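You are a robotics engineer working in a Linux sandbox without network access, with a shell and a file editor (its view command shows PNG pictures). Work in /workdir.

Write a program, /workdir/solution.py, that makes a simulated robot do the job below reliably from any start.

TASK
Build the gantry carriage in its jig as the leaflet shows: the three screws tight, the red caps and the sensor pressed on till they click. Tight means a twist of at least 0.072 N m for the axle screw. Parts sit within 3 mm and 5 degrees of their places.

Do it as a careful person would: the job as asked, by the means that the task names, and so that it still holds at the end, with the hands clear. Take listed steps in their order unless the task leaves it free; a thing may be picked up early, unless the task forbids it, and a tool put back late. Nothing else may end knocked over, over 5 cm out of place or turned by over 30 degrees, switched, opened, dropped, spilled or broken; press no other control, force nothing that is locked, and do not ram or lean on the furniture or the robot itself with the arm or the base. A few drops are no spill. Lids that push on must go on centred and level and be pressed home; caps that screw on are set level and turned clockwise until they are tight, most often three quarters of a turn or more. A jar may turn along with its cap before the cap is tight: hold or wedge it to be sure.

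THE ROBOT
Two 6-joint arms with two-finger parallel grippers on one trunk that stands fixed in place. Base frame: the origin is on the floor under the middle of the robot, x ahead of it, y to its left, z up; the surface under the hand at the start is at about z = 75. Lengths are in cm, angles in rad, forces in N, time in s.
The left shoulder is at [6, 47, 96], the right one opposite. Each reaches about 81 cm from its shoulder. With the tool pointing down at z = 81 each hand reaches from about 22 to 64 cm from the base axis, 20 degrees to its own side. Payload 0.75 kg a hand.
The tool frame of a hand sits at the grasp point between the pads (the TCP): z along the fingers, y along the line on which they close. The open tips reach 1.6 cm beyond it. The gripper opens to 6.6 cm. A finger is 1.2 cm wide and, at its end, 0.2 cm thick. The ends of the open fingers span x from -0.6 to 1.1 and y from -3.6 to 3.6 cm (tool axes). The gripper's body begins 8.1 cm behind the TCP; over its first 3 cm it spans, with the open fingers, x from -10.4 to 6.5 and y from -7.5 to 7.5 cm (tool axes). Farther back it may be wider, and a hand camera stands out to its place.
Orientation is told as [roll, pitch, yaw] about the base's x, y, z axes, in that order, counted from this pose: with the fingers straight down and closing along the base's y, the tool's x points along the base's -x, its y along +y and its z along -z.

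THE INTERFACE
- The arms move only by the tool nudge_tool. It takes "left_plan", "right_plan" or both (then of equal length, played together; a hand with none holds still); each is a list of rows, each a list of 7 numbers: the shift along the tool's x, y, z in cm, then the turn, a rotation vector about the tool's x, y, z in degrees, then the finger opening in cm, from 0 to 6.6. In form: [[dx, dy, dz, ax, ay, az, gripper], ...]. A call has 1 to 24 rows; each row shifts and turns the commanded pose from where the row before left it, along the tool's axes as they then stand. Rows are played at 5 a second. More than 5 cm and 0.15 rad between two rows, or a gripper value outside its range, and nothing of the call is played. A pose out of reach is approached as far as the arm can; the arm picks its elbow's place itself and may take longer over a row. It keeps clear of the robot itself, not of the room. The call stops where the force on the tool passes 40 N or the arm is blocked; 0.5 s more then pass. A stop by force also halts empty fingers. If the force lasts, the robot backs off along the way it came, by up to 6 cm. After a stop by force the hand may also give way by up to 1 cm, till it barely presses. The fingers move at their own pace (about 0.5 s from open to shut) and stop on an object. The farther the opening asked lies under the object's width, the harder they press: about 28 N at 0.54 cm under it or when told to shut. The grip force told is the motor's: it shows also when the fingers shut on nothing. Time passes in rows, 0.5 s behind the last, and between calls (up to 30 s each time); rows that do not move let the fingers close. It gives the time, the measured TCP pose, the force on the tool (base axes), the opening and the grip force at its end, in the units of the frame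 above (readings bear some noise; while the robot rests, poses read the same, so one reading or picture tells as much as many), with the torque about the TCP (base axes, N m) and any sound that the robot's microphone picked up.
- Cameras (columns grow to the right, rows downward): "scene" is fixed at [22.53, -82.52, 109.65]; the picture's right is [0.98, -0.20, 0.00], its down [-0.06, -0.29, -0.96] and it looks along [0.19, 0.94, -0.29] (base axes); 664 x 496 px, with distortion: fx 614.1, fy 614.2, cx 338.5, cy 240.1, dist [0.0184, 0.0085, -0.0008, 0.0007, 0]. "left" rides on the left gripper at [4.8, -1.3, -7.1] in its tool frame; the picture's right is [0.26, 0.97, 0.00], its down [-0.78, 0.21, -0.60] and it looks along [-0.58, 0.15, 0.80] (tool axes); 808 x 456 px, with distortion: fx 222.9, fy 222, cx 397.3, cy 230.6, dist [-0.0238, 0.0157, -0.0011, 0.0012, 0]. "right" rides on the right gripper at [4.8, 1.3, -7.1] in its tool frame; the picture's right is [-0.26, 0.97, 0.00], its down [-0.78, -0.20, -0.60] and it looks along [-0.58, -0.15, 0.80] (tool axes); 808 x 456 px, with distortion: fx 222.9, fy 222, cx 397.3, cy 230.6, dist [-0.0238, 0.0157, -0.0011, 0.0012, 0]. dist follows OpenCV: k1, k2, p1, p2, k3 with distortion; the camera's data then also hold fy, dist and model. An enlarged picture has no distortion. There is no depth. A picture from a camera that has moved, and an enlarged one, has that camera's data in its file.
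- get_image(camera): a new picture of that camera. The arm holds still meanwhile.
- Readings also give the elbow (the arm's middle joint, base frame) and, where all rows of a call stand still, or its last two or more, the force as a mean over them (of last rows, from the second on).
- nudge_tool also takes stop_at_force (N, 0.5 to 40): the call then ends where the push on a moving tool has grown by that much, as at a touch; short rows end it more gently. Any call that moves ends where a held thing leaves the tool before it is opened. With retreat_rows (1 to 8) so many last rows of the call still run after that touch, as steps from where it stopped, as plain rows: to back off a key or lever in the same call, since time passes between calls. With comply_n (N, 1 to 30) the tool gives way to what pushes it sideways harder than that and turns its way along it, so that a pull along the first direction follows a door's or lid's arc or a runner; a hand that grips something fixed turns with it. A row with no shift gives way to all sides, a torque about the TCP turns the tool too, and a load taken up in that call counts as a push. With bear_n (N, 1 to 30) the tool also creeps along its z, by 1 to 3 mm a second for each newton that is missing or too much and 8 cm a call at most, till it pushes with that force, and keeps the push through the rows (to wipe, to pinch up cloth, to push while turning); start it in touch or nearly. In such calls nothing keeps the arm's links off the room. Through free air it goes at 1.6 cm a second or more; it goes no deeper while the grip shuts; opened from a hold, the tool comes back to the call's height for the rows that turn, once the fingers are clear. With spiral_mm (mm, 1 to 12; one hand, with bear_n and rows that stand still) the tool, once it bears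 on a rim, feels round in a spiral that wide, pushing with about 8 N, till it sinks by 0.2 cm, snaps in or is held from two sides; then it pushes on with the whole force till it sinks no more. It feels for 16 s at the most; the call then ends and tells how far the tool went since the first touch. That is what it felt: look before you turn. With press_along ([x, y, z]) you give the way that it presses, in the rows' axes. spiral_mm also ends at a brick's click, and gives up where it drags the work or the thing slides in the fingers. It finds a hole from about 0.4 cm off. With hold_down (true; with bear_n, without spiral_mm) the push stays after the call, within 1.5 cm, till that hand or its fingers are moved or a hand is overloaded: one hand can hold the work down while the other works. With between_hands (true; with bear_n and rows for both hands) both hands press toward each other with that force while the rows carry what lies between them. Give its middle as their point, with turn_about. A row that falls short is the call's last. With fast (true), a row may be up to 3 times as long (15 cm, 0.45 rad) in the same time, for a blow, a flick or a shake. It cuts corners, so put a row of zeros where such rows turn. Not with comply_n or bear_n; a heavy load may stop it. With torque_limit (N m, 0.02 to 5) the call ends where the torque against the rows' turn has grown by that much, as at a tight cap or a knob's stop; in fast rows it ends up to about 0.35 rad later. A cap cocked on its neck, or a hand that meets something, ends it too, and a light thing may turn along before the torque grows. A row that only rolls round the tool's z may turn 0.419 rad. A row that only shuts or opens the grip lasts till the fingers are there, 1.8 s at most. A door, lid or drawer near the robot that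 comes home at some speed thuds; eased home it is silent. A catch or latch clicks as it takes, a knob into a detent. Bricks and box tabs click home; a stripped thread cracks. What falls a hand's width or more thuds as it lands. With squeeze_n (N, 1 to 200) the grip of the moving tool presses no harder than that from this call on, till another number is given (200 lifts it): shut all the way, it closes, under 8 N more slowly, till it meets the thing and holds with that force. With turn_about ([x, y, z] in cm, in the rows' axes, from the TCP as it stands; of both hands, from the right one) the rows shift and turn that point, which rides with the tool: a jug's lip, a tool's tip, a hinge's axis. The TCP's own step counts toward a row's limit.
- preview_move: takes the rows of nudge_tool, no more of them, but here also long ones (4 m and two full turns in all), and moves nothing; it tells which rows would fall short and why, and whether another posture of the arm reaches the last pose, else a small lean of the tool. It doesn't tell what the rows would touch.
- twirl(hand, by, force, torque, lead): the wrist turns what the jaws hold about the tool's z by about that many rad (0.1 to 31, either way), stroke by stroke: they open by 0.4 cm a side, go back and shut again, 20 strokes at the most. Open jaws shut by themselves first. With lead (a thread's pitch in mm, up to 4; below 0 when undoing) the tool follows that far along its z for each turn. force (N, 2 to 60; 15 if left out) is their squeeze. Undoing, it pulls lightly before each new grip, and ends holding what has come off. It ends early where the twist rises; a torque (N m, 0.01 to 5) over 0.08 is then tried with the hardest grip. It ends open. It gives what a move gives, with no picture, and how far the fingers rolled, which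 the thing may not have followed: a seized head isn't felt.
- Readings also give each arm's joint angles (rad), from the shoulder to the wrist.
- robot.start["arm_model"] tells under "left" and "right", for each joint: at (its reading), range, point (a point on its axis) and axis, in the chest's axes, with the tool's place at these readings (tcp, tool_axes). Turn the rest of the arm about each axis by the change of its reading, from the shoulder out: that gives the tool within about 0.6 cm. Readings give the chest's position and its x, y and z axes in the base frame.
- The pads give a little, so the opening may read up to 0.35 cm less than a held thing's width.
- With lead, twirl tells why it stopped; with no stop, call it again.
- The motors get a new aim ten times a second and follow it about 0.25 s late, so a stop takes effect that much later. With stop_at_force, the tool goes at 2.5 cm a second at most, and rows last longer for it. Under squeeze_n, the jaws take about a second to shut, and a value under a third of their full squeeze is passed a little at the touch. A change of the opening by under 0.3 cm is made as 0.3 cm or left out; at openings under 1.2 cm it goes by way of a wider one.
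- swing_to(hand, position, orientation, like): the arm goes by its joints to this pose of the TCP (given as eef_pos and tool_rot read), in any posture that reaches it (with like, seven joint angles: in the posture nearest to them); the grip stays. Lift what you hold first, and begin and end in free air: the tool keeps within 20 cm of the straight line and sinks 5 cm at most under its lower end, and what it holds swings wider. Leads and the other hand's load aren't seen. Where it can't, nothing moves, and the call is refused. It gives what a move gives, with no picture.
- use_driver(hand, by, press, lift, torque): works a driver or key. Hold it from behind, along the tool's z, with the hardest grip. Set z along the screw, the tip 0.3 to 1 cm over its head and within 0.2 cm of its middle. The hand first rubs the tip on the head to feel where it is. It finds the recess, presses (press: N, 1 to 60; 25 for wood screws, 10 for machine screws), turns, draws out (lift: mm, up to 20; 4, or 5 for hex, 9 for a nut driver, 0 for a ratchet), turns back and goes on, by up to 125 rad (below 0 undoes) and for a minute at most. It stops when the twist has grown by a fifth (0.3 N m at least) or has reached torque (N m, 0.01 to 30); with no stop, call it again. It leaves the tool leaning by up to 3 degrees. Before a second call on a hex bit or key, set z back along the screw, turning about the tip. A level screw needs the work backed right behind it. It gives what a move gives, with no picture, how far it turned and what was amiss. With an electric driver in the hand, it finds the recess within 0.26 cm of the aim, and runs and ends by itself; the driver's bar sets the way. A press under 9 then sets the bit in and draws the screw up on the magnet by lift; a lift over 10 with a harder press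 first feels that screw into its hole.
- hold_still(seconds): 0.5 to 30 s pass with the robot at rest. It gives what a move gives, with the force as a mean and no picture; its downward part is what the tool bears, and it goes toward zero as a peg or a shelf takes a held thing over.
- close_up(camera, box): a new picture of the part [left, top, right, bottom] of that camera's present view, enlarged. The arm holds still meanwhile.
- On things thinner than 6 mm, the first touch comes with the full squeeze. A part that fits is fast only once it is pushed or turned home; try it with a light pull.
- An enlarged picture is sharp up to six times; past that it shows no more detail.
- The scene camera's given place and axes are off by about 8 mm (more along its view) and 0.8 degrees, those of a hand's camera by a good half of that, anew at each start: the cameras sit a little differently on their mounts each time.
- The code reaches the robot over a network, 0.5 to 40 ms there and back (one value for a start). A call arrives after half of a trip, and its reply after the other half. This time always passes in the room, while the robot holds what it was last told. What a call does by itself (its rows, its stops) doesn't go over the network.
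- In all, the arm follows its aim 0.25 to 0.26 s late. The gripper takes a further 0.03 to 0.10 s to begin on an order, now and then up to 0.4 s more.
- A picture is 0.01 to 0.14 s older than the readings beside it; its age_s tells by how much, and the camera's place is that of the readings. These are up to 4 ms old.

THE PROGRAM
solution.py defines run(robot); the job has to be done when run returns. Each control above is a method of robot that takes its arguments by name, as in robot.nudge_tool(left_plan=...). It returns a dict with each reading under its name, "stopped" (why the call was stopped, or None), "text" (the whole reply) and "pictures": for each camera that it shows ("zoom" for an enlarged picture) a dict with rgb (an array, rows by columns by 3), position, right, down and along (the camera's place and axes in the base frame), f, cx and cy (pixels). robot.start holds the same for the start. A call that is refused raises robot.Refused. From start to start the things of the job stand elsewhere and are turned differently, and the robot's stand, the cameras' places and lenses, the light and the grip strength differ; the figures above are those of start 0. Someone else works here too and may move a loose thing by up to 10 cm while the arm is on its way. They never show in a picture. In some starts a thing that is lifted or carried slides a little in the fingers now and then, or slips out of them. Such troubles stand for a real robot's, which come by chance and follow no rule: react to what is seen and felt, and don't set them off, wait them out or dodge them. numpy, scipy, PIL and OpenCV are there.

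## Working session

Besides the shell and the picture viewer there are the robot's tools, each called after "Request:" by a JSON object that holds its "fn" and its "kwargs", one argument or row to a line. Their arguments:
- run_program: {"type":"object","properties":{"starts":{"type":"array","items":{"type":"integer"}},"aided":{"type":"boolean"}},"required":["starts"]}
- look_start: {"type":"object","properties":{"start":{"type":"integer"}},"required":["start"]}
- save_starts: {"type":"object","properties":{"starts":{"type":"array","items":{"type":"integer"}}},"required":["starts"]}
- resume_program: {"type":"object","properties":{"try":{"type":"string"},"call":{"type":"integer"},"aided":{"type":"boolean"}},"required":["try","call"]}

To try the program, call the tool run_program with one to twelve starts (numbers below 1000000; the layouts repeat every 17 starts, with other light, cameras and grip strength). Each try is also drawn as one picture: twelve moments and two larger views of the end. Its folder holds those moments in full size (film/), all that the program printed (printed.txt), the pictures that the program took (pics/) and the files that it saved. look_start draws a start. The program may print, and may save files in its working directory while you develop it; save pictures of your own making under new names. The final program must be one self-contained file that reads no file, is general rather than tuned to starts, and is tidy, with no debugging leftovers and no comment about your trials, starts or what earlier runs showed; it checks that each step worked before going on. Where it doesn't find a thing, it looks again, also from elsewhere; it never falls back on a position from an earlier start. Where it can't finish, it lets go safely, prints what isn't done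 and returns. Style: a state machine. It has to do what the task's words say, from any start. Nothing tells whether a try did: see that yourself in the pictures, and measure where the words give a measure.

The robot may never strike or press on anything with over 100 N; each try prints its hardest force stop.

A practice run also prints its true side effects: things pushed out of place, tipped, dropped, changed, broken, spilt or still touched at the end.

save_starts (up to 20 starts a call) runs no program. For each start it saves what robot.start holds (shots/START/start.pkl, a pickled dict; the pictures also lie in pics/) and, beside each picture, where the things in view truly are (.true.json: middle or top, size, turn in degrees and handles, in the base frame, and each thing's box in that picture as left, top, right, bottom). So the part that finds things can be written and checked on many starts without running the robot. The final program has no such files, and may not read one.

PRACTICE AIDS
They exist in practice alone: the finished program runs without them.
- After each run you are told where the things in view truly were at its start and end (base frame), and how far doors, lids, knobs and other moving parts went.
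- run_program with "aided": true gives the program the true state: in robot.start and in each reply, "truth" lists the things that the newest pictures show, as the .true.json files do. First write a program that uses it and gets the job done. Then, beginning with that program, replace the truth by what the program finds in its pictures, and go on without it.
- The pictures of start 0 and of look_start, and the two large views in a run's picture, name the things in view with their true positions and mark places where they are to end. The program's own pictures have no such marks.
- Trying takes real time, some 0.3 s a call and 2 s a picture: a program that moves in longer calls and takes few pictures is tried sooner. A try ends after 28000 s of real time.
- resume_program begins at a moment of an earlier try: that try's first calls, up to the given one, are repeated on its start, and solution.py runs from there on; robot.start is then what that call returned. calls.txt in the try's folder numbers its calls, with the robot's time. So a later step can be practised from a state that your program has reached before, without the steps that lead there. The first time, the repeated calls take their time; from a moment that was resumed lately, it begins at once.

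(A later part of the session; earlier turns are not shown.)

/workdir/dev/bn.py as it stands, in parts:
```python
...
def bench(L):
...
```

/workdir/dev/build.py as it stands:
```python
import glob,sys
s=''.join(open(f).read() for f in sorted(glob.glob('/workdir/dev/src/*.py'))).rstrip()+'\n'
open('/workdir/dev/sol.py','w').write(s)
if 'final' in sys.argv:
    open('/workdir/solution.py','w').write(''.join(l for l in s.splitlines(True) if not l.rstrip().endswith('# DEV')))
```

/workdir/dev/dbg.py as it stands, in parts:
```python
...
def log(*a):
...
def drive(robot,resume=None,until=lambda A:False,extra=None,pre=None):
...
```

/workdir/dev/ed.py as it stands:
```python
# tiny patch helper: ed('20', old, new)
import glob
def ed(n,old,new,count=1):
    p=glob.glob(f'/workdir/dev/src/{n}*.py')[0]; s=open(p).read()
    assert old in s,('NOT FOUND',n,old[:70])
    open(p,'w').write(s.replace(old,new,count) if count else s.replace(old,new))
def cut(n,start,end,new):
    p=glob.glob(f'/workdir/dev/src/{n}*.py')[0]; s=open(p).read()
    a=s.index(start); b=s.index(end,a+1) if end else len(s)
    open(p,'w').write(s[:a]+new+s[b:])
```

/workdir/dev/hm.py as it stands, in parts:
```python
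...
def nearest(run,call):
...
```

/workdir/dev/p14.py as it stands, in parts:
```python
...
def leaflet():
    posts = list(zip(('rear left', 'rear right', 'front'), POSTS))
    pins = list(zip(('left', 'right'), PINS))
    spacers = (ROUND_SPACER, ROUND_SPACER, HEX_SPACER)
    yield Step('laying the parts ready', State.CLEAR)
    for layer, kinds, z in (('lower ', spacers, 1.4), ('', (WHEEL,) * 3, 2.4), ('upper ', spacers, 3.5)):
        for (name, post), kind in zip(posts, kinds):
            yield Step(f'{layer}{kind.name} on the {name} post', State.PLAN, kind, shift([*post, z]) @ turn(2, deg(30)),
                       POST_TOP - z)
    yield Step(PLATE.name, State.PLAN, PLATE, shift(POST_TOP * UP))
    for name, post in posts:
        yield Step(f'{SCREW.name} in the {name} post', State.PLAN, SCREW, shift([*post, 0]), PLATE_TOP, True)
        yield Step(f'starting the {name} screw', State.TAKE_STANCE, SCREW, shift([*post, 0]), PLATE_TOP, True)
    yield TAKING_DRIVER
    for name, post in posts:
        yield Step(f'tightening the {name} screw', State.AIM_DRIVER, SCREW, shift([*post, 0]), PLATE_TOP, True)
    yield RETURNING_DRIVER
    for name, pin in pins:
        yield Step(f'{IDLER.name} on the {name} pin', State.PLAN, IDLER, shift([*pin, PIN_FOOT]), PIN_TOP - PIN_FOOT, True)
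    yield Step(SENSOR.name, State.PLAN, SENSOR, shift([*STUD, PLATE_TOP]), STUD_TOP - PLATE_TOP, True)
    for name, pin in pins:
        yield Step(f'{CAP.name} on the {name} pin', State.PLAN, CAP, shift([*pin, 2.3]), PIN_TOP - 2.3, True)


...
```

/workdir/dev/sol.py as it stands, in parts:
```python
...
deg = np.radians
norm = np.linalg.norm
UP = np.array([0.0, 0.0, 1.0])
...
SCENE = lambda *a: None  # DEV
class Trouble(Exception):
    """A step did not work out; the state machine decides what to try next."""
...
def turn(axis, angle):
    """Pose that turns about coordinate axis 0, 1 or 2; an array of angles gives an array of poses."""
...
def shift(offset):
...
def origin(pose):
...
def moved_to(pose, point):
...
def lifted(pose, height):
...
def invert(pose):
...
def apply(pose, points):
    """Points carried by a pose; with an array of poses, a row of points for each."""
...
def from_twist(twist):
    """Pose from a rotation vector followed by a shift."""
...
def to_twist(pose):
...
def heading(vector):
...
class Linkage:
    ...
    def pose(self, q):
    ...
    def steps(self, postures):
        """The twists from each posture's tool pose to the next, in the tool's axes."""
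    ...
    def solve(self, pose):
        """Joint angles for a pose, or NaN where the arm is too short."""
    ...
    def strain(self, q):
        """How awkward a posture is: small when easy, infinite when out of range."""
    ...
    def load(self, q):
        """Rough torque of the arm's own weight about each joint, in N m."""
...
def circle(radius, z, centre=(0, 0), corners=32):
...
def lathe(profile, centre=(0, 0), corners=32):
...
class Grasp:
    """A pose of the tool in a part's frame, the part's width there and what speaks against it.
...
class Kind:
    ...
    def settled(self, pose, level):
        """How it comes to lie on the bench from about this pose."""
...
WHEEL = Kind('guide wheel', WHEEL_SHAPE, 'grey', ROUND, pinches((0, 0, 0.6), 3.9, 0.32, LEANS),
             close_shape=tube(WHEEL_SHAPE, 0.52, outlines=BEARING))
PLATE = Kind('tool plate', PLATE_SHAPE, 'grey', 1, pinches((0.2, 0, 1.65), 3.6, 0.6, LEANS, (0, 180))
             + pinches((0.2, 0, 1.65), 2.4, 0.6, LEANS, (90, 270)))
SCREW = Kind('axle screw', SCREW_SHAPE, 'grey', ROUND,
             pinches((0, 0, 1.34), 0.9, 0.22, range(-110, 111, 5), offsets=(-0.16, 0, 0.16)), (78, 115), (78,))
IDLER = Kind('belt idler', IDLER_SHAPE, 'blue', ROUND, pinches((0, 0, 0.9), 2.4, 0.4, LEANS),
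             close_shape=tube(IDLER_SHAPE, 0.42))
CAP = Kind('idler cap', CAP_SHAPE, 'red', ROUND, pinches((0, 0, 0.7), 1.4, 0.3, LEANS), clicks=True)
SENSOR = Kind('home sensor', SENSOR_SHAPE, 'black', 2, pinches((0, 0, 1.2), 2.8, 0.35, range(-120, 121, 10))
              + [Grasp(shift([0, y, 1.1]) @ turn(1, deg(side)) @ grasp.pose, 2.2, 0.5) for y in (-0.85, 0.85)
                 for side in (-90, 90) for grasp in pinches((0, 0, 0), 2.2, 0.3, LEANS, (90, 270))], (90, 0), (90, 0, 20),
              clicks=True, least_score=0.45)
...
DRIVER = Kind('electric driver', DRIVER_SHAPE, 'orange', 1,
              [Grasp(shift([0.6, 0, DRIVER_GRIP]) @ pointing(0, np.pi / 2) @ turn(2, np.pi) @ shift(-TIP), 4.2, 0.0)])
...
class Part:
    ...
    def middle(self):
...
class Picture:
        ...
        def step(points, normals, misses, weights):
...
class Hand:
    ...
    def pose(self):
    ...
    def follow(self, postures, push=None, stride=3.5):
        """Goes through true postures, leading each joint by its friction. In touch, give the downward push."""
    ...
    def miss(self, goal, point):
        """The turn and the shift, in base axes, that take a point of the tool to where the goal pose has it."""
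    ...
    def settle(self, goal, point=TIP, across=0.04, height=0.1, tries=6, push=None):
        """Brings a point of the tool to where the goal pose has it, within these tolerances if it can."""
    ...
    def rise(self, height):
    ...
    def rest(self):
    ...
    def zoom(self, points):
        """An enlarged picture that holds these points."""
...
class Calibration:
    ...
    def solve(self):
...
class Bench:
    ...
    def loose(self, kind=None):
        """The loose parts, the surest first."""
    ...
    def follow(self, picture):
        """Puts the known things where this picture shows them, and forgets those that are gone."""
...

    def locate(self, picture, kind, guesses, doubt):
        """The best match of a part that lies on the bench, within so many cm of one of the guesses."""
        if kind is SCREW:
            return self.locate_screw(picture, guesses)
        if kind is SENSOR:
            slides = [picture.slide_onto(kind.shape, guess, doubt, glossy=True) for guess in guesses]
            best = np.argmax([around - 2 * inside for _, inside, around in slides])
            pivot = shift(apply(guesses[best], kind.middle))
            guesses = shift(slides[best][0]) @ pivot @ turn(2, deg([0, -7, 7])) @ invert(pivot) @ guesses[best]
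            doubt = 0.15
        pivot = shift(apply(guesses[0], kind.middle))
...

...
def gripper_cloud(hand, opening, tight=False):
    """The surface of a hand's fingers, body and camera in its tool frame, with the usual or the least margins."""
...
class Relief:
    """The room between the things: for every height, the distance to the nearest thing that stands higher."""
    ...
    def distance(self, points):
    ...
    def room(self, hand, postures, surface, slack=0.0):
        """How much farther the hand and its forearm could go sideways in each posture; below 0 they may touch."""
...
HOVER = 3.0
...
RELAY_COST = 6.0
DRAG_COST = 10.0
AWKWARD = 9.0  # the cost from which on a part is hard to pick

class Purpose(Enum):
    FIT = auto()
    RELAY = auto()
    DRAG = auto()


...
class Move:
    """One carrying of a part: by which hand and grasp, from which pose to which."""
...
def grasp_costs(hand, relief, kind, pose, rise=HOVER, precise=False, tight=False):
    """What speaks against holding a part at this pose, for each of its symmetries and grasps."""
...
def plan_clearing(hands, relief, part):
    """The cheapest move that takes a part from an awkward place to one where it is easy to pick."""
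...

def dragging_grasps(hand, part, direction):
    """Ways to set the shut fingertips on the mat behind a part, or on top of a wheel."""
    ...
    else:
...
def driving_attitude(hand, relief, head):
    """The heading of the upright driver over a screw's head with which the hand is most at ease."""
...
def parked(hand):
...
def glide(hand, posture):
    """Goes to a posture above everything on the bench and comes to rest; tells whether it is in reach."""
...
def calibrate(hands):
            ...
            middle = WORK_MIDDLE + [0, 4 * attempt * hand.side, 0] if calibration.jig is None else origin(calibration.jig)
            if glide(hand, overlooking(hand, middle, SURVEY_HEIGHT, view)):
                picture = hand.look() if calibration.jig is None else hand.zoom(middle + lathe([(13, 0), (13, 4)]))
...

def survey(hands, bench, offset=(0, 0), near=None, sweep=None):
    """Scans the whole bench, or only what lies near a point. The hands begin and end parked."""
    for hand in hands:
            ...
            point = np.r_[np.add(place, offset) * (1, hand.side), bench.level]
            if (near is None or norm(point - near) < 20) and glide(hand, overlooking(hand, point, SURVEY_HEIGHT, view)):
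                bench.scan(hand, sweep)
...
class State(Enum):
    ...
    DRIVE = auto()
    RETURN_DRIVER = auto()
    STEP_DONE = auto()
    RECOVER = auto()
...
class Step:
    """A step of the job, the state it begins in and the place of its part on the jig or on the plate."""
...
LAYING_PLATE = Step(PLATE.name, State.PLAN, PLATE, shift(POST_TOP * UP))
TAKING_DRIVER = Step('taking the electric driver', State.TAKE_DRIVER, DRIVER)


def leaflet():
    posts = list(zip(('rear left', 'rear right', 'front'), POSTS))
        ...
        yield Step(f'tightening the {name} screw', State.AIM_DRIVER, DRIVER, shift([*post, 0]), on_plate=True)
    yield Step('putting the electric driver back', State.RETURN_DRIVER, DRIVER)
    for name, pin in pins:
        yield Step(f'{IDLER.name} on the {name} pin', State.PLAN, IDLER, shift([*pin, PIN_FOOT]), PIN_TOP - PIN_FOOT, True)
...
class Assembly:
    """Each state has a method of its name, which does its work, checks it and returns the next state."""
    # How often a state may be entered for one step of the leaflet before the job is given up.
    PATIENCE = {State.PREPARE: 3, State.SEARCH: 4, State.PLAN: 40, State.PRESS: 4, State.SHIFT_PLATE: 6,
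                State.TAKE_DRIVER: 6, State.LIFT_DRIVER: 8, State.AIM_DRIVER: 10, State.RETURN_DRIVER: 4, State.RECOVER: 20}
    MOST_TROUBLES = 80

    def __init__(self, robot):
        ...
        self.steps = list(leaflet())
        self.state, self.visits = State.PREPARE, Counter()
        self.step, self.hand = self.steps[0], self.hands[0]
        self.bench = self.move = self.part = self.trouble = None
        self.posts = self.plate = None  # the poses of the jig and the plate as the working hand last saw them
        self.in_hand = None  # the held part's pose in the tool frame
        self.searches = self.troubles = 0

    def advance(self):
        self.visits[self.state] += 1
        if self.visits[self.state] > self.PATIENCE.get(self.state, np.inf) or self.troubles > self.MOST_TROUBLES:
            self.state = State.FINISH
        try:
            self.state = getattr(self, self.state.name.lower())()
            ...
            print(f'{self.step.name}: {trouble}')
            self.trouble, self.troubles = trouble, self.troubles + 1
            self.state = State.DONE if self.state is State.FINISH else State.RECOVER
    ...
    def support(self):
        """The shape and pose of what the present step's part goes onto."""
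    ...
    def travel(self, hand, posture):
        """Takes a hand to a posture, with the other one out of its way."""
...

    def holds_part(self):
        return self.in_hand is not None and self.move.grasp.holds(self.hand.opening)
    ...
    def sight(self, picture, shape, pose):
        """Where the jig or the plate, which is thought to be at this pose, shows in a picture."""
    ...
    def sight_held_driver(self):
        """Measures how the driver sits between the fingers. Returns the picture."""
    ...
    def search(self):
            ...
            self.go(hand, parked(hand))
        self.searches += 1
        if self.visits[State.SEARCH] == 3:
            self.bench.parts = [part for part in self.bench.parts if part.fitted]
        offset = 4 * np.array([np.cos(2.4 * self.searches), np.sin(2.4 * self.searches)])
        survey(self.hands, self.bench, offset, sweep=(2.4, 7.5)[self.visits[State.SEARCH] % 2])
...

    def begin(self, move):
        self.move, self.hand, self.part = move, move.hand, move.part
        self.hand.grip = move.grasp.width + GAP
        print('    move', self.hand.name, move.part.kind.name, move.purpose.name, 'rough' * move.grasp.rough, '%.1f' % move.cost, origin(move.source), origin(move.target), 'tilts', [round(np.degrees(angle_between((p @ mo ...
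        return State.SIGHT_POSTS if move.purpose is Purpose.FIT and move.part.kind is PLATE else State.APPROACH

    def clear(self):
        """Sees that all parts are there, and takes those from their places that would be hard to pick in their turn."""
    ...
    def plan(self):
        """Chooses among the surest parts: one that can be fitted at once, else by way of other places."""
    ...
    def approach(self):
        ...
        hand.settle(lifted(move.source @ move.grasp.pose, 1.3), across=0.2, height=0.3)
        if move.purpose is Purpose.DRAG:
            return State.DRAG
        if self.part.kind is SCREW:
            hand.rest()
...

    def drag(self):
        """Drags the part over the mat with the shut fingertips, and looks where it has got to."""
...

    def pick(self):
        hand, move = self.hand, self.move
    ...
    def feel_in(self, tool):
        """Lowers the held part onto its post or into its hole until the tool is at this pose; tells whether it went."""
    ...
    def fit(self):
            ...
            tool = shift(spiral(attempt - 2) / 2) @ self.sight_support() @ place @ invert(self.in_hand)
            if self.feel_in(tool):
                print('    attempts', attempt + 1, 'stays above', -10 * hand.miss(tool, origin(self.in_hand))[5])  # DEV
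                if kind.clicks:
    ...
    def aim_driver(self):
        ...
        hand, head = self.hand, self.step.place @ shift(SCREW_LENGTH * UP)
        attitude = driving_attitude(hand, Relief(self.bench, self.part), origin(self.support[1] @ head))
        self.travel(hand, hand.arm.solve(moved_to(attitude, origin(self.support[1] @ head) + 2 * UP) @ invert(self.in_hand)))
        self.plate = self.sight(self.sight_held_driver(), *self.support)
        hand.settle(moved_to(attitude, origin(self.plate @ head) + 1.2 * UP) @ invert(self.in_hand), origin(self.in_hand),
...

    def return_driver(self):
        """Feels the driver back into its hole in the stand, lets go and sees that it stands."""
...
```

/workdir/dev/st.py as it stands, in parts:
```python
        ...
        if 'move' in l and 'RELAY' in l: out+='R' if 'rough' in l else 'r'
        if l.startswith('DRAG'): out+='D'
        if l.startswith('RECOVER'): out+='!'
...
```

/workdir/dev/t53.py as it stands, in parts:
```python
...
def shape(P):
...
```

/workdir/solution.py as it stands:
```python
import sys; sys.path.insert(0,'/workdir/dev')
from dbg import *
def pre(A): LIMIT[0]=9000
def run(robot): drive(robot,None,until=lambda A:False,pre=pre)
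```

```bash
cd /workdir/dev; cat > p27.py <<'E'
from ed import *
ed('70','DRAG_COST = 10.0\n','HOOK_COST = 12.0\n')
ed('70','    DRAG = auto()','    HOOK = auto()')
cut('70','def dragging_grasps',None,'''def driving_attitude(hand, relief, tips):
    """The heading of the upright driver with which the hand is most at ease at these places of its tip, and its cost."""
    grasp, attitudes = DRIVER.grasps[0], turn(2, heading(tips[0] - hand.arm.shoulder) + deg(np.arange(-60, -9, 5)))
    postures = np.array([hand.arm.solve(moved_to(attitudes, tip) @ grasp.pose) for tip in tips])
    costs = hand.arm.strain(postures).max(0)
    for k in np.flatnonzero(np.isfinite(costs)):
        costs[k] += 10 * max(1 - relief.room(hand, postures[:, k], gripper_cloud(hand, grasp.width)).min(), 0)
    return attitudes[costs.argmin()], costs.min()


def plan_hooking(hands, relief, part):
    """The cheapest way to draw a part into the open with the electric driver's tip, set into its bore or behind it.

    The grasp of this move is the driver's pose in the part's frame.
    """
    hand, kind, bored = hands[1], part.kind, part.kind.close_shape.bore is not None
    upright, foot = kind if len(kind.tips) == 1 else CAP, np.r_[part.middle[:2], relief.level + 0.2]
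    moves = [Move(hand, part, None, part.pose, part.pose, Purpose.HOOK, np.inf)]
    for direction in circle(1, 0, corners=16):
        rear = ((apply(part.pose, kind.shape.points) - foot) @ direction).min()
        tip = foot + (0.2 * UP if bored else (rear - 0.7) * direction)
        for way in np.outer(np.arange(1, 11 if bored else 5), direction) if relief.distance(tip) > 0.6 else ():
            attitude, cost = driving_attitude(hand, relief, [tip, tip + HOVER * UP, tip + way, tip + way + HOVER * UP])
            if relief.distance(foot + way) < kind.radius or cost > HOOK_COST:
                break
            onward = min(grasp_costs(other, relief, upright, shift(foot + way - 0.2 * UP)).min() for other in hands)
            grasp = Grasp(invert(part.pose) @ moved_to(attitude, tip), 0.0, cost)
            moves.append(Move(hand, part, grasp, part.pose, shift(way) @ part.pose, Purpose.HOOK,
                              HOOK_COST * (2 - bored) + cost + min(onward, 30 - norm(way))))
    return min(moves, key=lambda move: move.cost)


def plan_freeing(hands, bench, part):
    """Carries a part from an awkward place, or first a smaller obstacle beside it. Failing that, draws it out."""
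    cluster = [other for other in bench.loose() if other is part or other.kind is not PLATE
               and norm(other.middle - part.middle) < other.kind.radius + part.kind.radius + 0.3]
    move = min((plan_clearing(hands, Relief(bench, other), other) for other in cluster), key=lambda move: move.cost)
    if move.cost > HOOK_COST:
        return min(move, plan_hooking(hands, Relief(bench, part), part), key=lambda move: move.cost)
    return move


''')
ed('85','    DRAG = auto()\n','')
ed('85','    RETURN_DRIVER = auto()\n','    HOOK = auto()\n    RETURN_DRIVER = auto()\n')
ed('85',"State.TAKE_DRIVER, DRIVER)\n","State.TAKE_DRIVER, DRIVER)\nHOOKING = Step('drawing a part into the open', State.HOOK, DRIVER)\nRETURNING_DRIVER = Step('putting the electric driver back', State.RETURN_DRIVER, DRIVER)\n")
ed('85',"    yield Step('putting the electric driver back', State.RETURN_DRIVER, DRIVER)\n","    yield RETURNING_DRIVER\n")
ed('60','    def locate(self, picture, kind, guesses, doubt):','''    def confirm(self, hand, part):
        """Corrects the place of a part by an enlarged picture, or forgets it; tells whether it is there."""
        kind = part.kind
        picture = hand.zoom(part.middle + lathe([(kind.radius + 1.5, z) for z in (-0.8, 0.8)]))
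        match = self.locate(picture, kind, [part.pose], 1.0)
        print('    confirmed %.2f' % match.score, 10 * (origin(match.pose) - origin(part.pose)))  # DEV
        part.pose = kind.settled(match.pose, self.level)
        if match.score < kind.least_score - 0.07:
            self.parts.remove(part)
        return part in self.parts

    def locate(self, picture, kind, guesses, doubt):''')
ed('90','''    # How often a state may be entered for one step of the leaflet before the job is given up.
''','''    # How often a state may be entered for one step of the leaflet, and in all, before the job is given up.
''')
ed('90','    MOST_TROUBLES = 80\n','    TOTAL_PATIENCE = {State.RECOVER: 80, State.HOOK: 8}\n')
ed('90','self.state, self.visits = State.PREPARE, Counter()','self.state, self.visits, self.all_visits = State.PREPARE, Counter(), Counter()')
ed('90','self.bench = self.move = self.part = self.trouble = None','self.bench = self.move = self.hooking = self.part = self.trouble = None')
ed('90','        self.searches = self.troubles = 0\n','')
ed('90','''        self.visits[self.state] += 1
        if self.visits[self.state] > self.PATIENCE.get(self.state, np.inf) or self.troubles > self.MOST_TROUBLES:
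            self.state = State.FINISH
''','''        for visits, patience in ((self.visits, self.PATIENCE), (self.all_visits, self.TOTAL_PATIENCE)):
            visits[self.state] += 1
            if visits[self.state] > patience.get(self.state, np.inf):
                self.state = State.FINISH
''')
ed('90','self.trouble, self.troubles = trouble, self.troubles + 1','self.trouble = trouble')
ed('90','        self.searches += 1\n','')
ed('90','offset = 4 * np.array([np.cos(2.4 * self.searches), np.sin(2.4 * self.searches)])','offset = turn(2, 2.4 * self.all_visits[State.SEARCH])[:2, 0] * 4')
ed('90','''    def begin(self, move):
''','''    def begin(self, move):
        if move.purpose is Purpose.HOOK:
            print('    move HOOK', move.part.kind.name, '%.1f' % move.cost, origin(move.source), origin(move.target))  # DEV
            self.steps[:0], self.hooking = (TAKING_DRIVER, HOOKING, RETURNING_DRIVER), move
            return State.NEXT_STEP
''')
ed('90','''        if move.purpose is Purpose.DRAG:
            return State.DRAG
''','')
cut('90','    def drag(self):','    def pick(self):','')
ed('90','''        attitude = driving_attitude(hand, Relief(self.bench, self.part), origin(self.support[1] @ head))
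        self.travel(hand, hand.arm.solve(moved_to(attitude, origin(self.support[1] @ head) + 2 * UP) @ invert(self.in_hand)))
''','''        tips = origin(self.support[1] @ head) + np.outer((-1, 3), UP)
        attitude, _ = driving_attitude(hand, Relief(self.bench, self.part), tips)
        self.travel(hand, hand.arm.solve(moved_to(attitude, tips[1] - UP) @ invert(self.in_hand)))
''')
ed('90','''    def return_driver(self):''','''    def hook(self):
        """Draws a part into the open with the tip of the driver. One that does not show where it should is sought anew."""
        hand, move, part = self.hand, self.hooking, self.hooking.part
        driver, way = move.source @ move.grasp.pose, origin(move.target - move.source)
        self.travel(hand, hand.arm.solve(lifted(driver, HOVER) @ invert(self.in_hand)))
        self.sight_held_driver()
        if part in self.bench.parts and self.bench.confirm(hand, part):
            tool = shift(part.middle - apply(move.source, part.kind.middle)) @ driver @ invert(self.in_hand)
            hand.settle(lifted(tool, 1.5), origin(self.in_hand), across=0.1, height=0.2)
            SCENE(self, 'h', part.pose)  # DEV
            hand.settle(tool, origin(self.in_hand), across=0.2, height=0.1, push=0)
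            hand.follow(hand.arm.solve(shift(np.linspace(way / 20, way, 20)) @ tool), push=0)
            print('    hooked', 10 * hand.miss(shift(way) @ tool, origin(self.in_hand))[3:], hand.force)  # DEV
            part.pose = shift(way) @ part.pose
            hand.rise(HOVER)
            hand.rest()
            self.bench.confirm(hand, part)
        return State.STEP_DONE

    def return_driver(self):''')
ed('90','''            if self.feel_in(tool):
''','''            if attempt and not self.has_room(lifted(tool, 0.4)):
                raise Trouble(f'the {kind.name} has turned too far in the fingers')
            if self.feel_in(tool):
''')
ed('90','''    def holds_part(self):''','''    def has_room(self, tool):
        """Whether the working hand can take this pose without touching anything."""
        hand, posture = self.hand, self.hand.arm.solve(tool)
        print('    room', np.isfinite(hand.arm.strain(posture)) and Relief(self.bench, self.part).room(hand, posture[None], gripper_cloud(hand, hand.opening, tight=True)))  # DEV
        return np.isfinite(hand.arm.strain(posture)) and Relief(self.bench, self.part).room(
            hand, posture[None], gripper_cloud(hand, hand.opening, tight=True)) > -0.1

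    def holds_part(self):''')
ed('80','def survey(hands, bench, offset=(0, 0), near=None, sweep=None):\n    """Scans the whole bench, or only what lies near a point. The hands begin and end parked."""','def survey(hands, bench, offset=(0, 0), sweep=None):\n    """Scans the whole bench. The hands begin and end parked."""')
ed('80','if (near is None or norm(point - near) < 20) and glide(','if glide(')
E
python3 p27.py; python3 build.py; grep -n "DRAG\|drag\|searches\|troubles" src/*.py; sed -i "s/if l.startswith('DRAG'): out+='D'/if l.startswith(('DRAG','HOOK')): out+='D'/" st.py; cat > t85.py <<'E'
from hm import *
from builtins import print
import sol,sys
sol.print=print
for spec in sys.argv[1:]:
    run,call=spec.split(':'); run=run.replace('_','_start'); A=load(run,nearest(run,int(call))); t=time.time()
    print(run,A.state.name); s=A.clear() if A.step.begins is State.CLEAR else A.plan(); print(s,'%.0fs'%(time.time()-t))
    if A.hooking: m=A.hooking; T=m.source@m.grasp.pose; print(T, np.degrees(m.hand.arm.solve(T@DRIVER.grasps[0].pose)), m.grasp.cost)
E
python3 t85.py 064_190:138 064_190:380 061_173:130
```

```text
064_start190 APPROACH
    move HOOK guide wheel 40.6 [61.21 -7.08 75.09] [59.3  -2.46 75.09]
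State.NEXT_STEP 3s
[[ 0.99  0.16  0.   61.21]
 [-0.16  0.99  0.   -7.08]
 [ 0.    0.    1.   75.49]
 [ 0.    0.    0.    1.  ]] [  51.46   60.     58.67 -105.13   64.48  -57.88] 3.6033813342479553Traceback (most recent call last):
  File "/workdir/dev/t85.py", line 6, in <module>
    run,call=spec.split(':'); run=run.replace('_','_start'); A=load(run,nearest(run,int(call))); t=time.time()
                                                               ~~~~^^^^^^^^^^^^^^^^^^^^^^^^^^^^
  File "/workdir/dev/dbg.py", line 62, in load
    u=U(io.BytesIO(zlib.decompress(pickle.load(open(f'/workdir/runs/{run}/marks.pkl','rb'))[call]))); u.proxy=proxy; A=u.load()
                                                                                                                       ~~~~~~^^
  File "/workdir/dev/dbg.py", line 56, in persistent_load
    def persistent_load(s,i): return s.proxy if i=='robot' else JIG_FITTINGS[int(i[1])][0] if i[0]=='F' else State[i[1:]] if i[0]=='S' else next(k for k in (*KINDS,DRIVER) if k.name==i[1:])
                                                                                                             ~~~~~^^^^^^^
    return cls._member_map_[name]
           ~~~~~~~~~~~~~~~~^^^^^^
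KeyError: 'DRAG'
```

```bash
cd /workdir/dev; sed -i "s/else State\[i\[1:\]\] if i\[0\]=='S'/else State.__members__.get(i[1:],State.HOOK) if i[0]=='S'/" dbg.py; cat > t86.py <<'E'
from hm import *
from builtins import print
A=load('064_start190',138); B=A.bench; part=min(B.loose(WHEEL),key=lambda p:p.middle[1]); relief=Relief(B,part); hand=A.hands[1]
foot=np.r_[part.middle[:2],relief.level+.2]
for d in circle(1,0,corners=16):
    out=''
    for L in range(1,13):
        way=L*d; tip=foot+.2*UP
        att,c=driving_attitude(hand,relief,[tip,tip+3*UP,tip+way,tip+way+3*UP]); dist=relief.distance(foot+way)
        if dist<1.9 : out+=' |blocked'; break
        if not np.isfinite(c): out+=' |reach'; break
        on=[min(grasp_costs(h,relief,WHEEL,shift(foot+way-.2*UP),tight=t).min() for h in A.hands) for t in (False,True)]
        out+=' %d:%.0f/%.0f/%.0f'%(L,c,*on)
    print(d[:2],out)
E
python3 t86.py
```

```text
[1. 0.]  1:3/inf/inf 2:7/inf/inf 3:20/inf/inf 4:23/inf/inf 5:27/inf/inf 6:27/inf/inf |blocked
[0.92 0.38]  1:2/inf/inf 2:9/inf/inf 3:11/inf/inf 4:15/inf/inf 5:13/inf/inf 6:18/inf/inf |blocked
[0.71 0.71]  1:2/inf/inf 2:3/inf/inf 3:5/inf/inf 4:12/inf/inf 5:18/inf/inf 6:19/inf/inf 7:21/inf/inf 8:27/inf/inf |blocked
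[0.38 0.92]  1:2/inf/inf 2:3/inf/inf 3:4/inf/inf 4:11/inf/inf 5:17/inf/inf 6:19/inf/inf 7:21/inf/inf 8:26/inf/inf 9:27/inf/inf 10:29/inf/inf 11:30/inf/inf |reach
[0. 1.]  1:2/inf/inf 2:2/inf/inf 3:3/inf/inf 4:10/inf/inf 5:11/inf/inf 6:17/inf/16 |blocked
[-0.38  0.92]  1:2/inf/inf 2:2/inf/inf 3:2/inf/20 4:3/inf/inf 5:4/inf/13 6:10/inf/8 7:11/inf/11 8:12/inf/7 9:17/7/5 10:18/4/3 11:19/3/3 12:20/2/2
[-0.71  0.71]  1:2/inf/inf 2:2/inf/inf 3:2/inf/inf |blocked
[-0.92  0.38]  1:2/inf/inf 2:2/inf/inf |blocked
[-1.  0.]  1:2/inf/inf 2:2/inf/inf 3:2/inf/inf |blocked
[-0.92 -0.38]  1:2/inf/inf |blocked
[-0.71 -0.71]  1:4/inf/inf |blocked
[-0.38 -0.92]  1:7/inf/inf |blocked
[-0. -1.]  1:7/inf/inf |blocked
[ 0.38 -0.92]  1:7/inf/inf 2:14/inf/inf 3:24/inf/inf 4:26/inf/inf 5:26/inf/inf 6:26/inf/inf 7:26/inf/inf 8:27/inf/inf 9:27/inf/inf 10:27/inf/inf 11:28/inf/inf 12:28/inf/inf
[ 0.71 -0.71]  1:4/inf/inf 2:12/inf/inf 3:17/inf/inf 4:22/inf/inf 5:26/inf/inf 6:26/inf/inf 7:26/inf/inf 8:26/inf/inf 9:27/inf/inf 10:27/inf/inf 11:33/inf/inf 12:34/inf/inf
[ 0.92 -0.38]  1:3/inf/inf 2:5/inf/inf 3:15/inf/inf 4:24/inf/inf 5:27/inf/inf 6:27/inf/inf 7:27/inf/inf 8:27/inf/inf |blocked
```

```bash
cd /workdir/dev; cat > t86.py <<'E'
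from hm import *
from builtins import print
A=load('064_start190',138); B=A.bench; part=min(B.loose(WHEEL),key=lambda p:p.middle[1]); relief=Relief(B,part); hand=A.hands[1]
foot=np.r_[part.middle[:2],relief.level+.4]; d=circle(1,0,corners=16)[5]; g=DRIVER.grasps[0]
for L in (0,3,5,7,9,11):
    tip=foot+L*d; out=''
    for a in range(-35,30,5):
        q=hand.arm.solve(moved_to(turn(2,deg(a)),tip)@g.pose); s=hand.arm.strain(q)
        out+=' %4d:%4.1f/%4.1f'%(a,s,relief.room(hand,q[None],gripper_cloud(hand,g.width))[0] if np.isfinite(q).all() else 9)
    print(L,out)
q=hand.arm.solve(moved_to(turn(2,deg(10)),foot+9*d)@g.pose); print(np.degrees(q)); S=gripper_cloud(hand,4.2); P=apply(hand.arm.pose(q),S[:,:3]); P2=P-np.outer(S[:,4],UP); r=relief.distance(P2)-S[:,3]; k=r.argsort()[:5]; print(S[k],P[k],r[k])
E
python3 t86.py
```

```text
0   -35: inf/ 9.0  -30: inf/ 9.0  -25: inf/ 9.0  -20: inf/ 2.3  -15: 2.5/ 1.6  -10: 1.6/ 1.1   -5: 1.8/ 0.4    0: 2.1/-0.4    5: 2.6/-0.7   10: 3.1/-1.2   15: 3.7/-1.4   20: 4.5/-1.4   25: 5.4/-1.4
3   -35: inf/ 9.0  -30: inf/ 9.0  -25: inf/ 9.0  -20: inf/ 9.0  -15: inf/ 4.6  -10: 2.5/ 3.8   -5: 1.7/ 3.3    0: 1.9/ 2.2    5: 2.3/ 1.2   10: 2.8/ 0.3   15: 3.4/-0.2   20: 4.1/-1.0   25: 4.9/-1.4
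5   -35: inf/ 9.0  -30: inf/ 9.0  -25: inf/ 9.0  -20: inf/ 9.0  -15: inf/ 6.6  -10: 4.2/ 6.0   -5: 2.1/ 4.9    0: 1.8/ 4.1    5: 2.1/ 3.0   10: 2.6/ 2.0   15: 3.1/ 0.9   20: 3.8/-0.2   25: 4.6/-0.9
7   -35: inf/ 9.0  -30: inf/ 9.0  -25: inf/ 9.0  -20: inf/ 9.0  -15: inf/ 9.0  -10: inf/ 7.9   -5: 3.2/ 6.7    0: 1.9/ 5.8    5: 2.0/ 4.7   10: 2.4/ 3.7   15: 2.9/ 2.8   20: 3.5/ 1.8   25: 4.3/ 0.9
9   -35: inf/ 9.0  -30: inf/ 9.0  -25: inf/ 9.0  -20: inf/ 9.0  -15: inf/ 9.0  -10: inf/ 9.0   -5: inf/ 8.9    0: 2.7/ 7.6    5: 2.0/ 6.6   10: 2.2/ 5.7   15: 2.7/ 4.7   20: 3.3/ 3.8   25: 4.0/ 3.0
11   -35: inf/ 9.0  -30: inf/ 9.0  -25: inf/ 9.0  -20: inf/ 9.0  -15: inf/ 9.0  -10: inf/ 9.0   -5: inf/10.7    0: 4.8/ 9.7    5: 2.5/ 8.6   10: 2.1/ 7.6   15: 2.5/ 6.5   20: 3.0/ 5.7   25: 3.7/ 4.9
[  55.13   57.95   62.99 -117.1    52.77  -49.77]
[[ -2.6    7.5   -8.1    0.7    0.8 ]
 [  2.5    7.5   -8.1    0.7    0.8 ]
 [ -0.05   7.5   -8.1    0.7    0.8 ]
 [ -2.6    7.5  -10.     0.7    0.8 ]
 [ -0.05   7.5  -10.     0.7    0.8 ]] [[50.06 -7.74 88.81]
 [50.06 -7.74 93.91]
 [50.06 -7.74 91.36]
 [48.19 -8.07 88.81]
 [48.19 -8.07 91.36]] [5.75 5.75 5.75 6.75 6.75]
```

```bash
cd /workdir/dev; cat > p28.py <<'E'
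from ed import *
cut('70','def driving_attitude','def plan_freeing','''def driver_over(hand, relief, point):
    """The pose of the upright driver with its tip at a point in which the hand is most at ease, and its cost."""
    grasp, turns = DRIVER.grasps[0], heading(point - hand.arm.shoulder) + deg(np.arange(-60, -9, 5))
    poses = shift(point) @ turn(2, turns)
    low, high = (hand.arm.solve(lifted(poses, height) @ grasp.pose) for height in (0, HOVER + 1))
    costs = np.maximum(hand.arm.strain(low), hand.arm.strain(high))
    reached = np.isfinite(costs)
    if reached.any():
        costs[reached] += 10 * np.clip(1 - relief.room(hand, low[reached], gripper_cloud(hand, grasp.width)), 0, None)
    return poses[costs.argmin()], costs.min()


def plan_hooking(hands, relief, part):
    """The cheapest way to draw a part into the open with the electric driver's tip, set into its bore or behind it.

    The grasp of this move is the driver's pose in the part's frame.
    """
    hand, kind, bored = hands[1], part.kind, part.kind.close_shape.bore is not None
    upright, foot = kind if len(kind.tips) == 1 else CAP, np.r_[part.middle[:2], relief.level + 0.2]
    moves = [Move(hand, part, None, part.pose, part.pose, Purpose.HOOK, np.inf)]
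    for direction in circle(1, 0, corners=16):
        rear = ((apply(part.pose, kind.shape.points) - foot) @ direction).min()
        tip = foot + (0.2 * UP if bored else (rear - 0.7) * direction)
        first, first_cost = driver_over(hand, relief, tip)
        grasp = Grasp(invert(part.pose) @ first, 0.0, first_cost)
        for way in np.outer(np.arange(1, 13 if bored else 6), direction) if relief.distance(tip) > 0.6 else ():
            last, last_cost = driver_over(hand, relief, tip + way)
            cost = max(first_cost, last_cost)
            if relief.distance(foot + way) < kind.radius or cost > HOOK_COST:
                break
            onward = min(grasp_costs(other, relief, upright, shift(foot + way - 0.2 * UP), tight=True).min() for other in hands)
            moves.append(Move(hand, part, grasp, part.pose, last @ invert(grasp.pose), Purpose.HOOK,
                              HOOK_COST * (1 if bored else 2) + cost + min(onward, 30 - norm(way))))
    return min(moves, key=lambda move: move.cost)


''')
cut('90','''        tips = origin(self.support[1] @ head) +''','''        self.plate = self.sight(self.sight_held_driver()''','''        attitude, _ = driver_over(hand, Relief(self.bench, self.part), origin(self.support[1] @ head) - UP)
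        self.travel(hand, hand.arm.solve(lifted(attitude, HOVER) @ invert(self.in_hand)))
''')
cut('90','    def hook(self):','    def return_driver(self):','''    def hook(self):
        """Draws a part into the open with the tip of the driver. One that does not show where it should is sought anew."""
        hand, move, part = self.hand, self.hooking, self.hooking.part
        first, last = move.source @ move.grasp.pose, move.target @ move.grasp.pose
        self.travel(hand, hand.arm.solve(lifted(first, HOVER) @ invert(self.in_hand)))
        self.sight_held_driver()
        if part in self.bench.parts and self.bench.confirm(hand, part):
            way = np.array([first @ from_twist(twist) for twist in np.linspace(0, to_twist(invert(first) @ last), 20)])
            tools = shift(part.middle - apply(move.source, part.kind.middle)) @ way @ invert(self.in_hand)
            hand.settle(lifted(tools[0], 1.5), origin(self.in_hand), across=0.1, height=0.2)
            SCENE(self, 'h', part.pose)  # DEV
            hand.settle(tools[0], origin(self.in_hand), across=0.2, height=0.1, push=0)
            hand.follow(hand.arm.solve(tools[1:]), push=0)
            print('    hooked', 10 * hand.miss(tools[-1], origin(self.in_hand))[3:], hand.force)  # DEV
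            part.pose = shift(origin(last - first)) @ part.pose
            hand.rise(HOVER)
            hand.rest()
            self.bench.confirm(hand, part)
        return State.STEP_DONE

''')
E
python3 p28.py; python3 build.py; python3 t85.py 064_190:138 064_190:380 061_173:130 053_152:200 063_196:640; grep -n "S={x.name" dbg.py
```

```text
064_start190 APPROACH
    move HOOK guide wheel 21.1 [61.21 -7.08 75.09] [58.15  0.31 75.09]
State.NEXT_STEP 3s
[[ 0.99  0.16  0.   61.21]
 [-0.16  0.99  0.   -7.08]
 [ 0.    0.    1.   75.49]
 [ 0.    0.    0.    1.  ]] [  51.46   60.     58.67 -105.13   64.48  -57.88] 1.642814496421772
064_start190 APPROACH
State.STEP_DONE 4s
64:    S={x.name:x for x in leaflet()}; A.steps=list(S.values())[list(S).index(A.steps[0].name):] if A.steps else []; A.step=A.step and S[A.step.name]Traceback (most recent call last):
  File "/workdir/dev/t85.py", line 6, in <module>
    run,call=spec.split(':'); run=run.replace('_','_start'); A=load(run,nearest(run,int(call))); t=time.time()
                                                                        ~~~~~~~^^^^^^^^^^^^^^^
  File "/workdir/dev/hm.py", line 13, in nearest
    M=pickle.load(open(f'/workdir/runs/{run}/marks.pkl','rb')); return max(k for k in M if k<=call)
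                                                                       ~~~^^^^^^^^^^^^^^^^^^^^^^^^^
ValueError: max() iterable argument is empty
```

```bash
cd /workdir; dev/rs 064_start190 138 "A.state is State.PLAN" "LIMIT[0]=2000;SC[0]=1"; cat solution.py
```

```text
import sys; sys.path.insert(0,'/workdir/dev')
from dbg import *
def pre(A): LIMIT[0]=2000;SC[0]=1
def run(robot): drive(robot,('064_start190',138),until=lambda A:A.state is State.PLAN,pre=pre)
```

Request:
{"fn": "resume_program", "kwargs": {
  "try": "064_start190",
  "call": 138
}}

```text
start 190: the program ran to its end; ended at 225 s after 67 calls; force stops 0; side effects: none; picture: runs/065_start190/film.png
truly, at the start (base frame, cm): round spacer middle [41.9, -12.4, 75.5], turned -148.0 degrees; round spacer middle [50.8, 17.1, 75.5], turned 27.0 degrees; hexagon spacer middle [63.4, 15.4, 75.5], turned -120.0 degrees; round spacer middle [55.9, -5.3, 75.5], turned -27.0 degrees; round spacer middle [36.8, 34.9, 75.5], turned -85.0 degrees; hexagon spacer middle [61.6, 26.4, 75.5], turned 136.0 degrees; guide wheel middle [61.3, -7.4, 75.5], turned -99.0 degrees; guide wheel middle [60.2, 34.3, 75.5], turned 3.0 degrees; guide wheel middle [60.3, 10.2, 75.5], turned 166.0 degrees; tool plate middle [40.2, 25.1, 76.6], turned -176.0 degrees; belt idler middle [35.2, -27.6, 75.7], turned 113.0 degrees; belt idler middle [60.7, 2.8, 75.7], turned -113.0 degrees; axle screw middle [31.1, 8.4, 75.3], turned -103.0 degrees; axle screw middle [37.1, -13.0, 75.3], turned -38.0 degrees; axle screw middle [42.2, -17.0, 75.3], turned 132.0 degrees; idler cap middle [51.0, -10.2, 75.5], turned 49.0 degrees
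truly, at the end (base frame, cm): round spacer middle [41.9, -12.4, 75.5], turned -148.0 degrees; round spacer middle [50.8, 17.1, 75.5], turned 27.0 degrees; hexagon spacer middle [63.4, 15.4, 75.5], turned -120.0 degrees; round spacer middle [55.9, -5.3, 75.5], turned -27.0 degrees; round spacer middle [36.8, 34.9, 75.5], turned -85.0 degrees; hexagon spacer middle [61.6, 26.4, 75.5], turned 136.0 degrees; guide wheel middle [56.9, 3.5, 75.5], turned -86.0 degrees; guide wheel middle [60.2, 34.3, 75.5], turned 3.0 degrees; guide wheel middle [60.3, 10.2, 75.5], turned 166.0 degrees; tool plate middle [40.2, 25.1, 76.6], turned -176.0 degrees; belt idler middle [35.2, -27.6, 75.7], turned 113.0 degrees; belt idler middle [60.7, 2.8, 75.7], turned -113.0 degrees; axle screw middle [31.1, 8.4, 75.3], turned -103.0 degrees; axle screw middle [37.1, -13.0, 75.3], turned -38.0 degrees; axle screw middle [42.2, -17.0, 75.3], turned 132.0 degrees; idler cap middle [51.0, -10.2, 75.5], turned 49.0 degrees
left 23 PLAN calls 205 cpu 9 wall 135 recov 1 | NEXT_STEP call 205 t 224.8 w 135
```

```bash
cd /workdir; cat runs/065_start190/log.txt | cut -c1-170; ls runs/065_start190
```

```text
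APPROACH call 138 t 0 w 71 
      way [[29.0, -45.0, 103.0], [44.0, -6.0, 86.0], [60.0, -6.0, 81.0]] 3.5
      pic #0
      pic #1
    located 0.83 [-0.19 -1.02 -0.79]
      step [ 2.15 -3.83  0.82] [-0.43  0.07 -0.56] None [-2.6 -2.4  2.7]
      step [ 1.97 -2.44  1.33] [-0.27  0.04 -0.31] None [-0.6  0.9 -0.9]
      step [ 1.4  -2.52  0.41] [-0.45  0.31 -0.02] None [-1.8  1.3 -1.7]
      step [ 1.49 -2.54 -0.1 ] [ 0.2   0.29 -0.29] None [-6.  -4.3  0.2]
      step [ 1.52 -2.44 -0.28] [ 0.14  0.18 -0.13] None [-4.4 -2.5 -1. ]
      step [ 1.94 -2.5   0.03] [ 0.46  0.06 -0.21] None [-4.3 -1.8 -0.4]
PICK call 149 t 163.3 w 80 
      step [-1.14 -4.12 -7.73] [-0.39  0.66 -0.63] None [-9.8 -6.9  8.1]
      step [-2.44 -3.94 -8.17] [-0.37  1.08 -0.27] None [-3.1  0.3  5.9]
      step [-1.67 -4.63 -7.65] [-0.27  0.74 -0.81] None [4.7 9.4 1.3]
      step [ 0.39 -2.13 -1.8 ] [ 0.17  0.14 -0.13] 5 [2.1 3.3 5.9]
      step [ 0.22 -3.23 -2.75] [ 0.08  0.44 -0.74] 5 [6.9 8.5 6.4]
    felt 1.22 [  0.22  -3.23 -12.2 ]
laying the parts ready: the fingertips are held up above the mat
RECOVER call 154 t 167.2 w 82 
      pic #2
NEXT_STEP call 159 t 170.9 w 85 
CLEAR call 159 t 170.9 w 85 
    move HOOK guide wheel 16.3 [61.19 -7.18 75.09] [56.6   3.91 75.09]
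NEXT_STEP call 159 t 170.9 w 89 
TAKE_DRIVER call 159 t 170.9 w 89 
      way [[53.0, -6.0, 89.0], [49.0, -8.0, 92.0], [49.0, -15.0, 92.0]] 3.5
      pic #3
    driver 0.91 [-5.55 -0.79 -2.23] [ 0.6   2.41 -0.89]
      step [-1.16  2.26 -0.14] [-0.09  0.23  0.42] None [-2.2 -2.4  0.6]
      step [-0.57  1.82 -0.06] [0.2  0.27 0.3 ] None [-0.4 -0.8 -0.6]
      step [-0.5  -1.03 -0.35] [-0.34  0.25 -0.31] None [ 3.2  2.6 -0.5]
      step [-0.29 -0.63 -0.26] [-0.11  0.27 -0.32] None [ 4.1  4.3 -2.6]
    gripped 4.21 [-0.19 -0.07 -0.28]
LIFT_DRIVER call 169 t 188.1 w 99 
      pic #4
    driver 0.81 [3.35 0.15 0.65] [-0.25 -1.5  -1.21]
STEP_DONE call 173 t 192.4 w 103 
NEXT_STEP call 173 t 192.4 w 103 
HOOK call 173 t 192.4 w 103 
      way [[49.0, -8.0, 100.0], [60.0, -7.0, 94.0], [60.0, -7.0, 94.0]] 3.5
      pic #5
    driver 0.88 [ 0.05  0.2  -0.03] [ 0.15 -0.09 -1.04]
      pic #6
    confirmed 0.91 [-0.65  0.33 -0.09]
      step [ 2.65 -0.19  0.8 ] [-0.45 -0.37 -0.36] None [ 4.8  6.8 -3.9]
      step [ 2.92 -2.63  2.22] [-0.58 -0.49 -0.99] None [-6.2 -6.3 -2.9]
      step [-0.91 -1.47 -2.23] [-0.68  0.5  -0.67] None [-1.1 -0.4 -2.7]
      step [ 0.29 -1.47 -0.86] [-0.67  0.08 -0.68] None [ 1.3  2.4 -4.4]
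      step [ 0.38 -1.18 -0.75] [-0.57  0.01 -0.63] None [-0.5  1.3 -4.2]
      step [ 0.18 -1.11 -0.64] [-0.58 -0.02 -0.69] None [-2.2 -1.5 -3. ]
      scene sc01h
      step [0.65 1.53 1.  ] [-0.33 -0.4  -0.28] 0 [ -8.8 -11.    1.7]
    hooked [-2.39  1.2   0.33] [ -6.7 -10.8   0.9]
      pic #7
    confirmed 0.88 [ 2.69 -3.6   0.5 ]
STEP_DONE call 189 t 207.6 w 118 
NEXT_STEP call 189 t 207.6 w 118 
RETURN_DRIVER call 189 t 207.6 w 118 
      way [[51.0, -1.0, 97.0], [49.0, -15.0, 100.0], [49.0, -15.0, 100.0]] 3.5
      pic #8
    driver 0.90 [ 0.52  0.09 -0.03] [ 0.11 -0.24 -0.86]
      step [ 0.55 -0.26 -1.27] [ 0.42 -0.3   0.27] None [-2.5 -1.9 -0.1]
      scene sc02r
      step [-0.   -0.65 -0.02] [ 0.42 -0.28  0.3 ] 0 [-3.5 -3.5  0.3]
      step [ 0.21 -0.02 -1.52] [0.31 0.24 0.02] 0 [2.  0.4 0.5]
      wobble [ 0.48 -0.32 -3.66] [-0.04  0.23  0.12] [-1.9 -0.8  1.1]
      wobble [-0.    0.16 -0.47] [ 0.27 -0.45  0.15] [-0.4 -0.3 -5.4]
      pic #9
    driver 0.96 [-2.42 -0.61 -1.77] [ 0.36  0.84 -1.75]
STEP_DONE call 205 t 224.8 w 132 
NEXT_STEP call 205 t 224.8 w 132 
CLEAR call 205 t 224.8 w 132 
STEP_DONE call 205 t 224.8 w 134 
NEXT_STEP call 205 t 224.8 w 135 
calls.txt
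data.pkl
film
film.png
fr.pkl
img
log.txt
marks.pkl
pics
printed.txt
sc01h.pkl
sc01h.png
sc02r.pkl
sc02r.png
solution.py
wall.pkl
```

View /workdir/runs/065_start190/film.png

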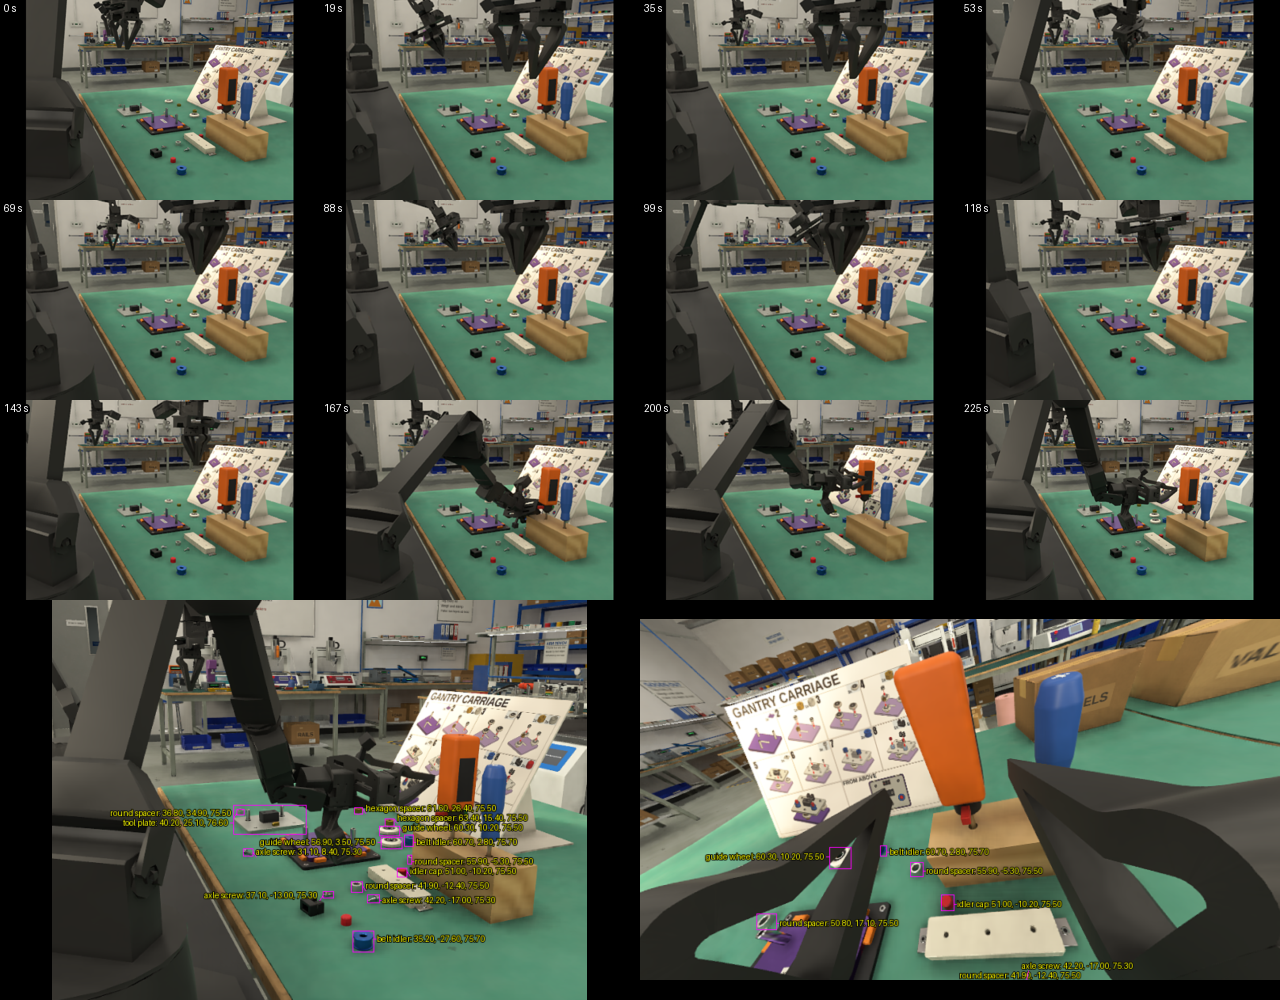

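```bash
cd /workdir; python3 dev/build.py; cat > solution.py <<'E'
import sys; sys.path.insert(0,'/workdir/dev')
from dbg import *
def pre(A): LIMIT[0]=2000; A.move=None; A.state=State.NEXT_STEP
def extra(A):
    B=A.bench
    for kind,near in ((CAP,(51,-10)),(SCREW,(42,-17)),(SCREW,(37,-13)),(SENSOR,(33,-16)),(IDLER,(61,3))):
        p=min(B.loose(kind),key=lambda p:norm(p.middle[:2]-near)); m=plan_hooking(A.hands,Relief(B,p),p)
        log('TEST',kind.name,m.cost)
        if np.isfinite(m.cost):
            A.state=A.begin(m); n=len(A.steps)-3
            while len(A.steps)>n and A.state is not State.DONE: log(A.state.name); A.advance()
def run(robot): drive(robot,('064_start190',138),until=lambda A:True,pre=pre,extra=extra)
E
```

```text
(no output)
```

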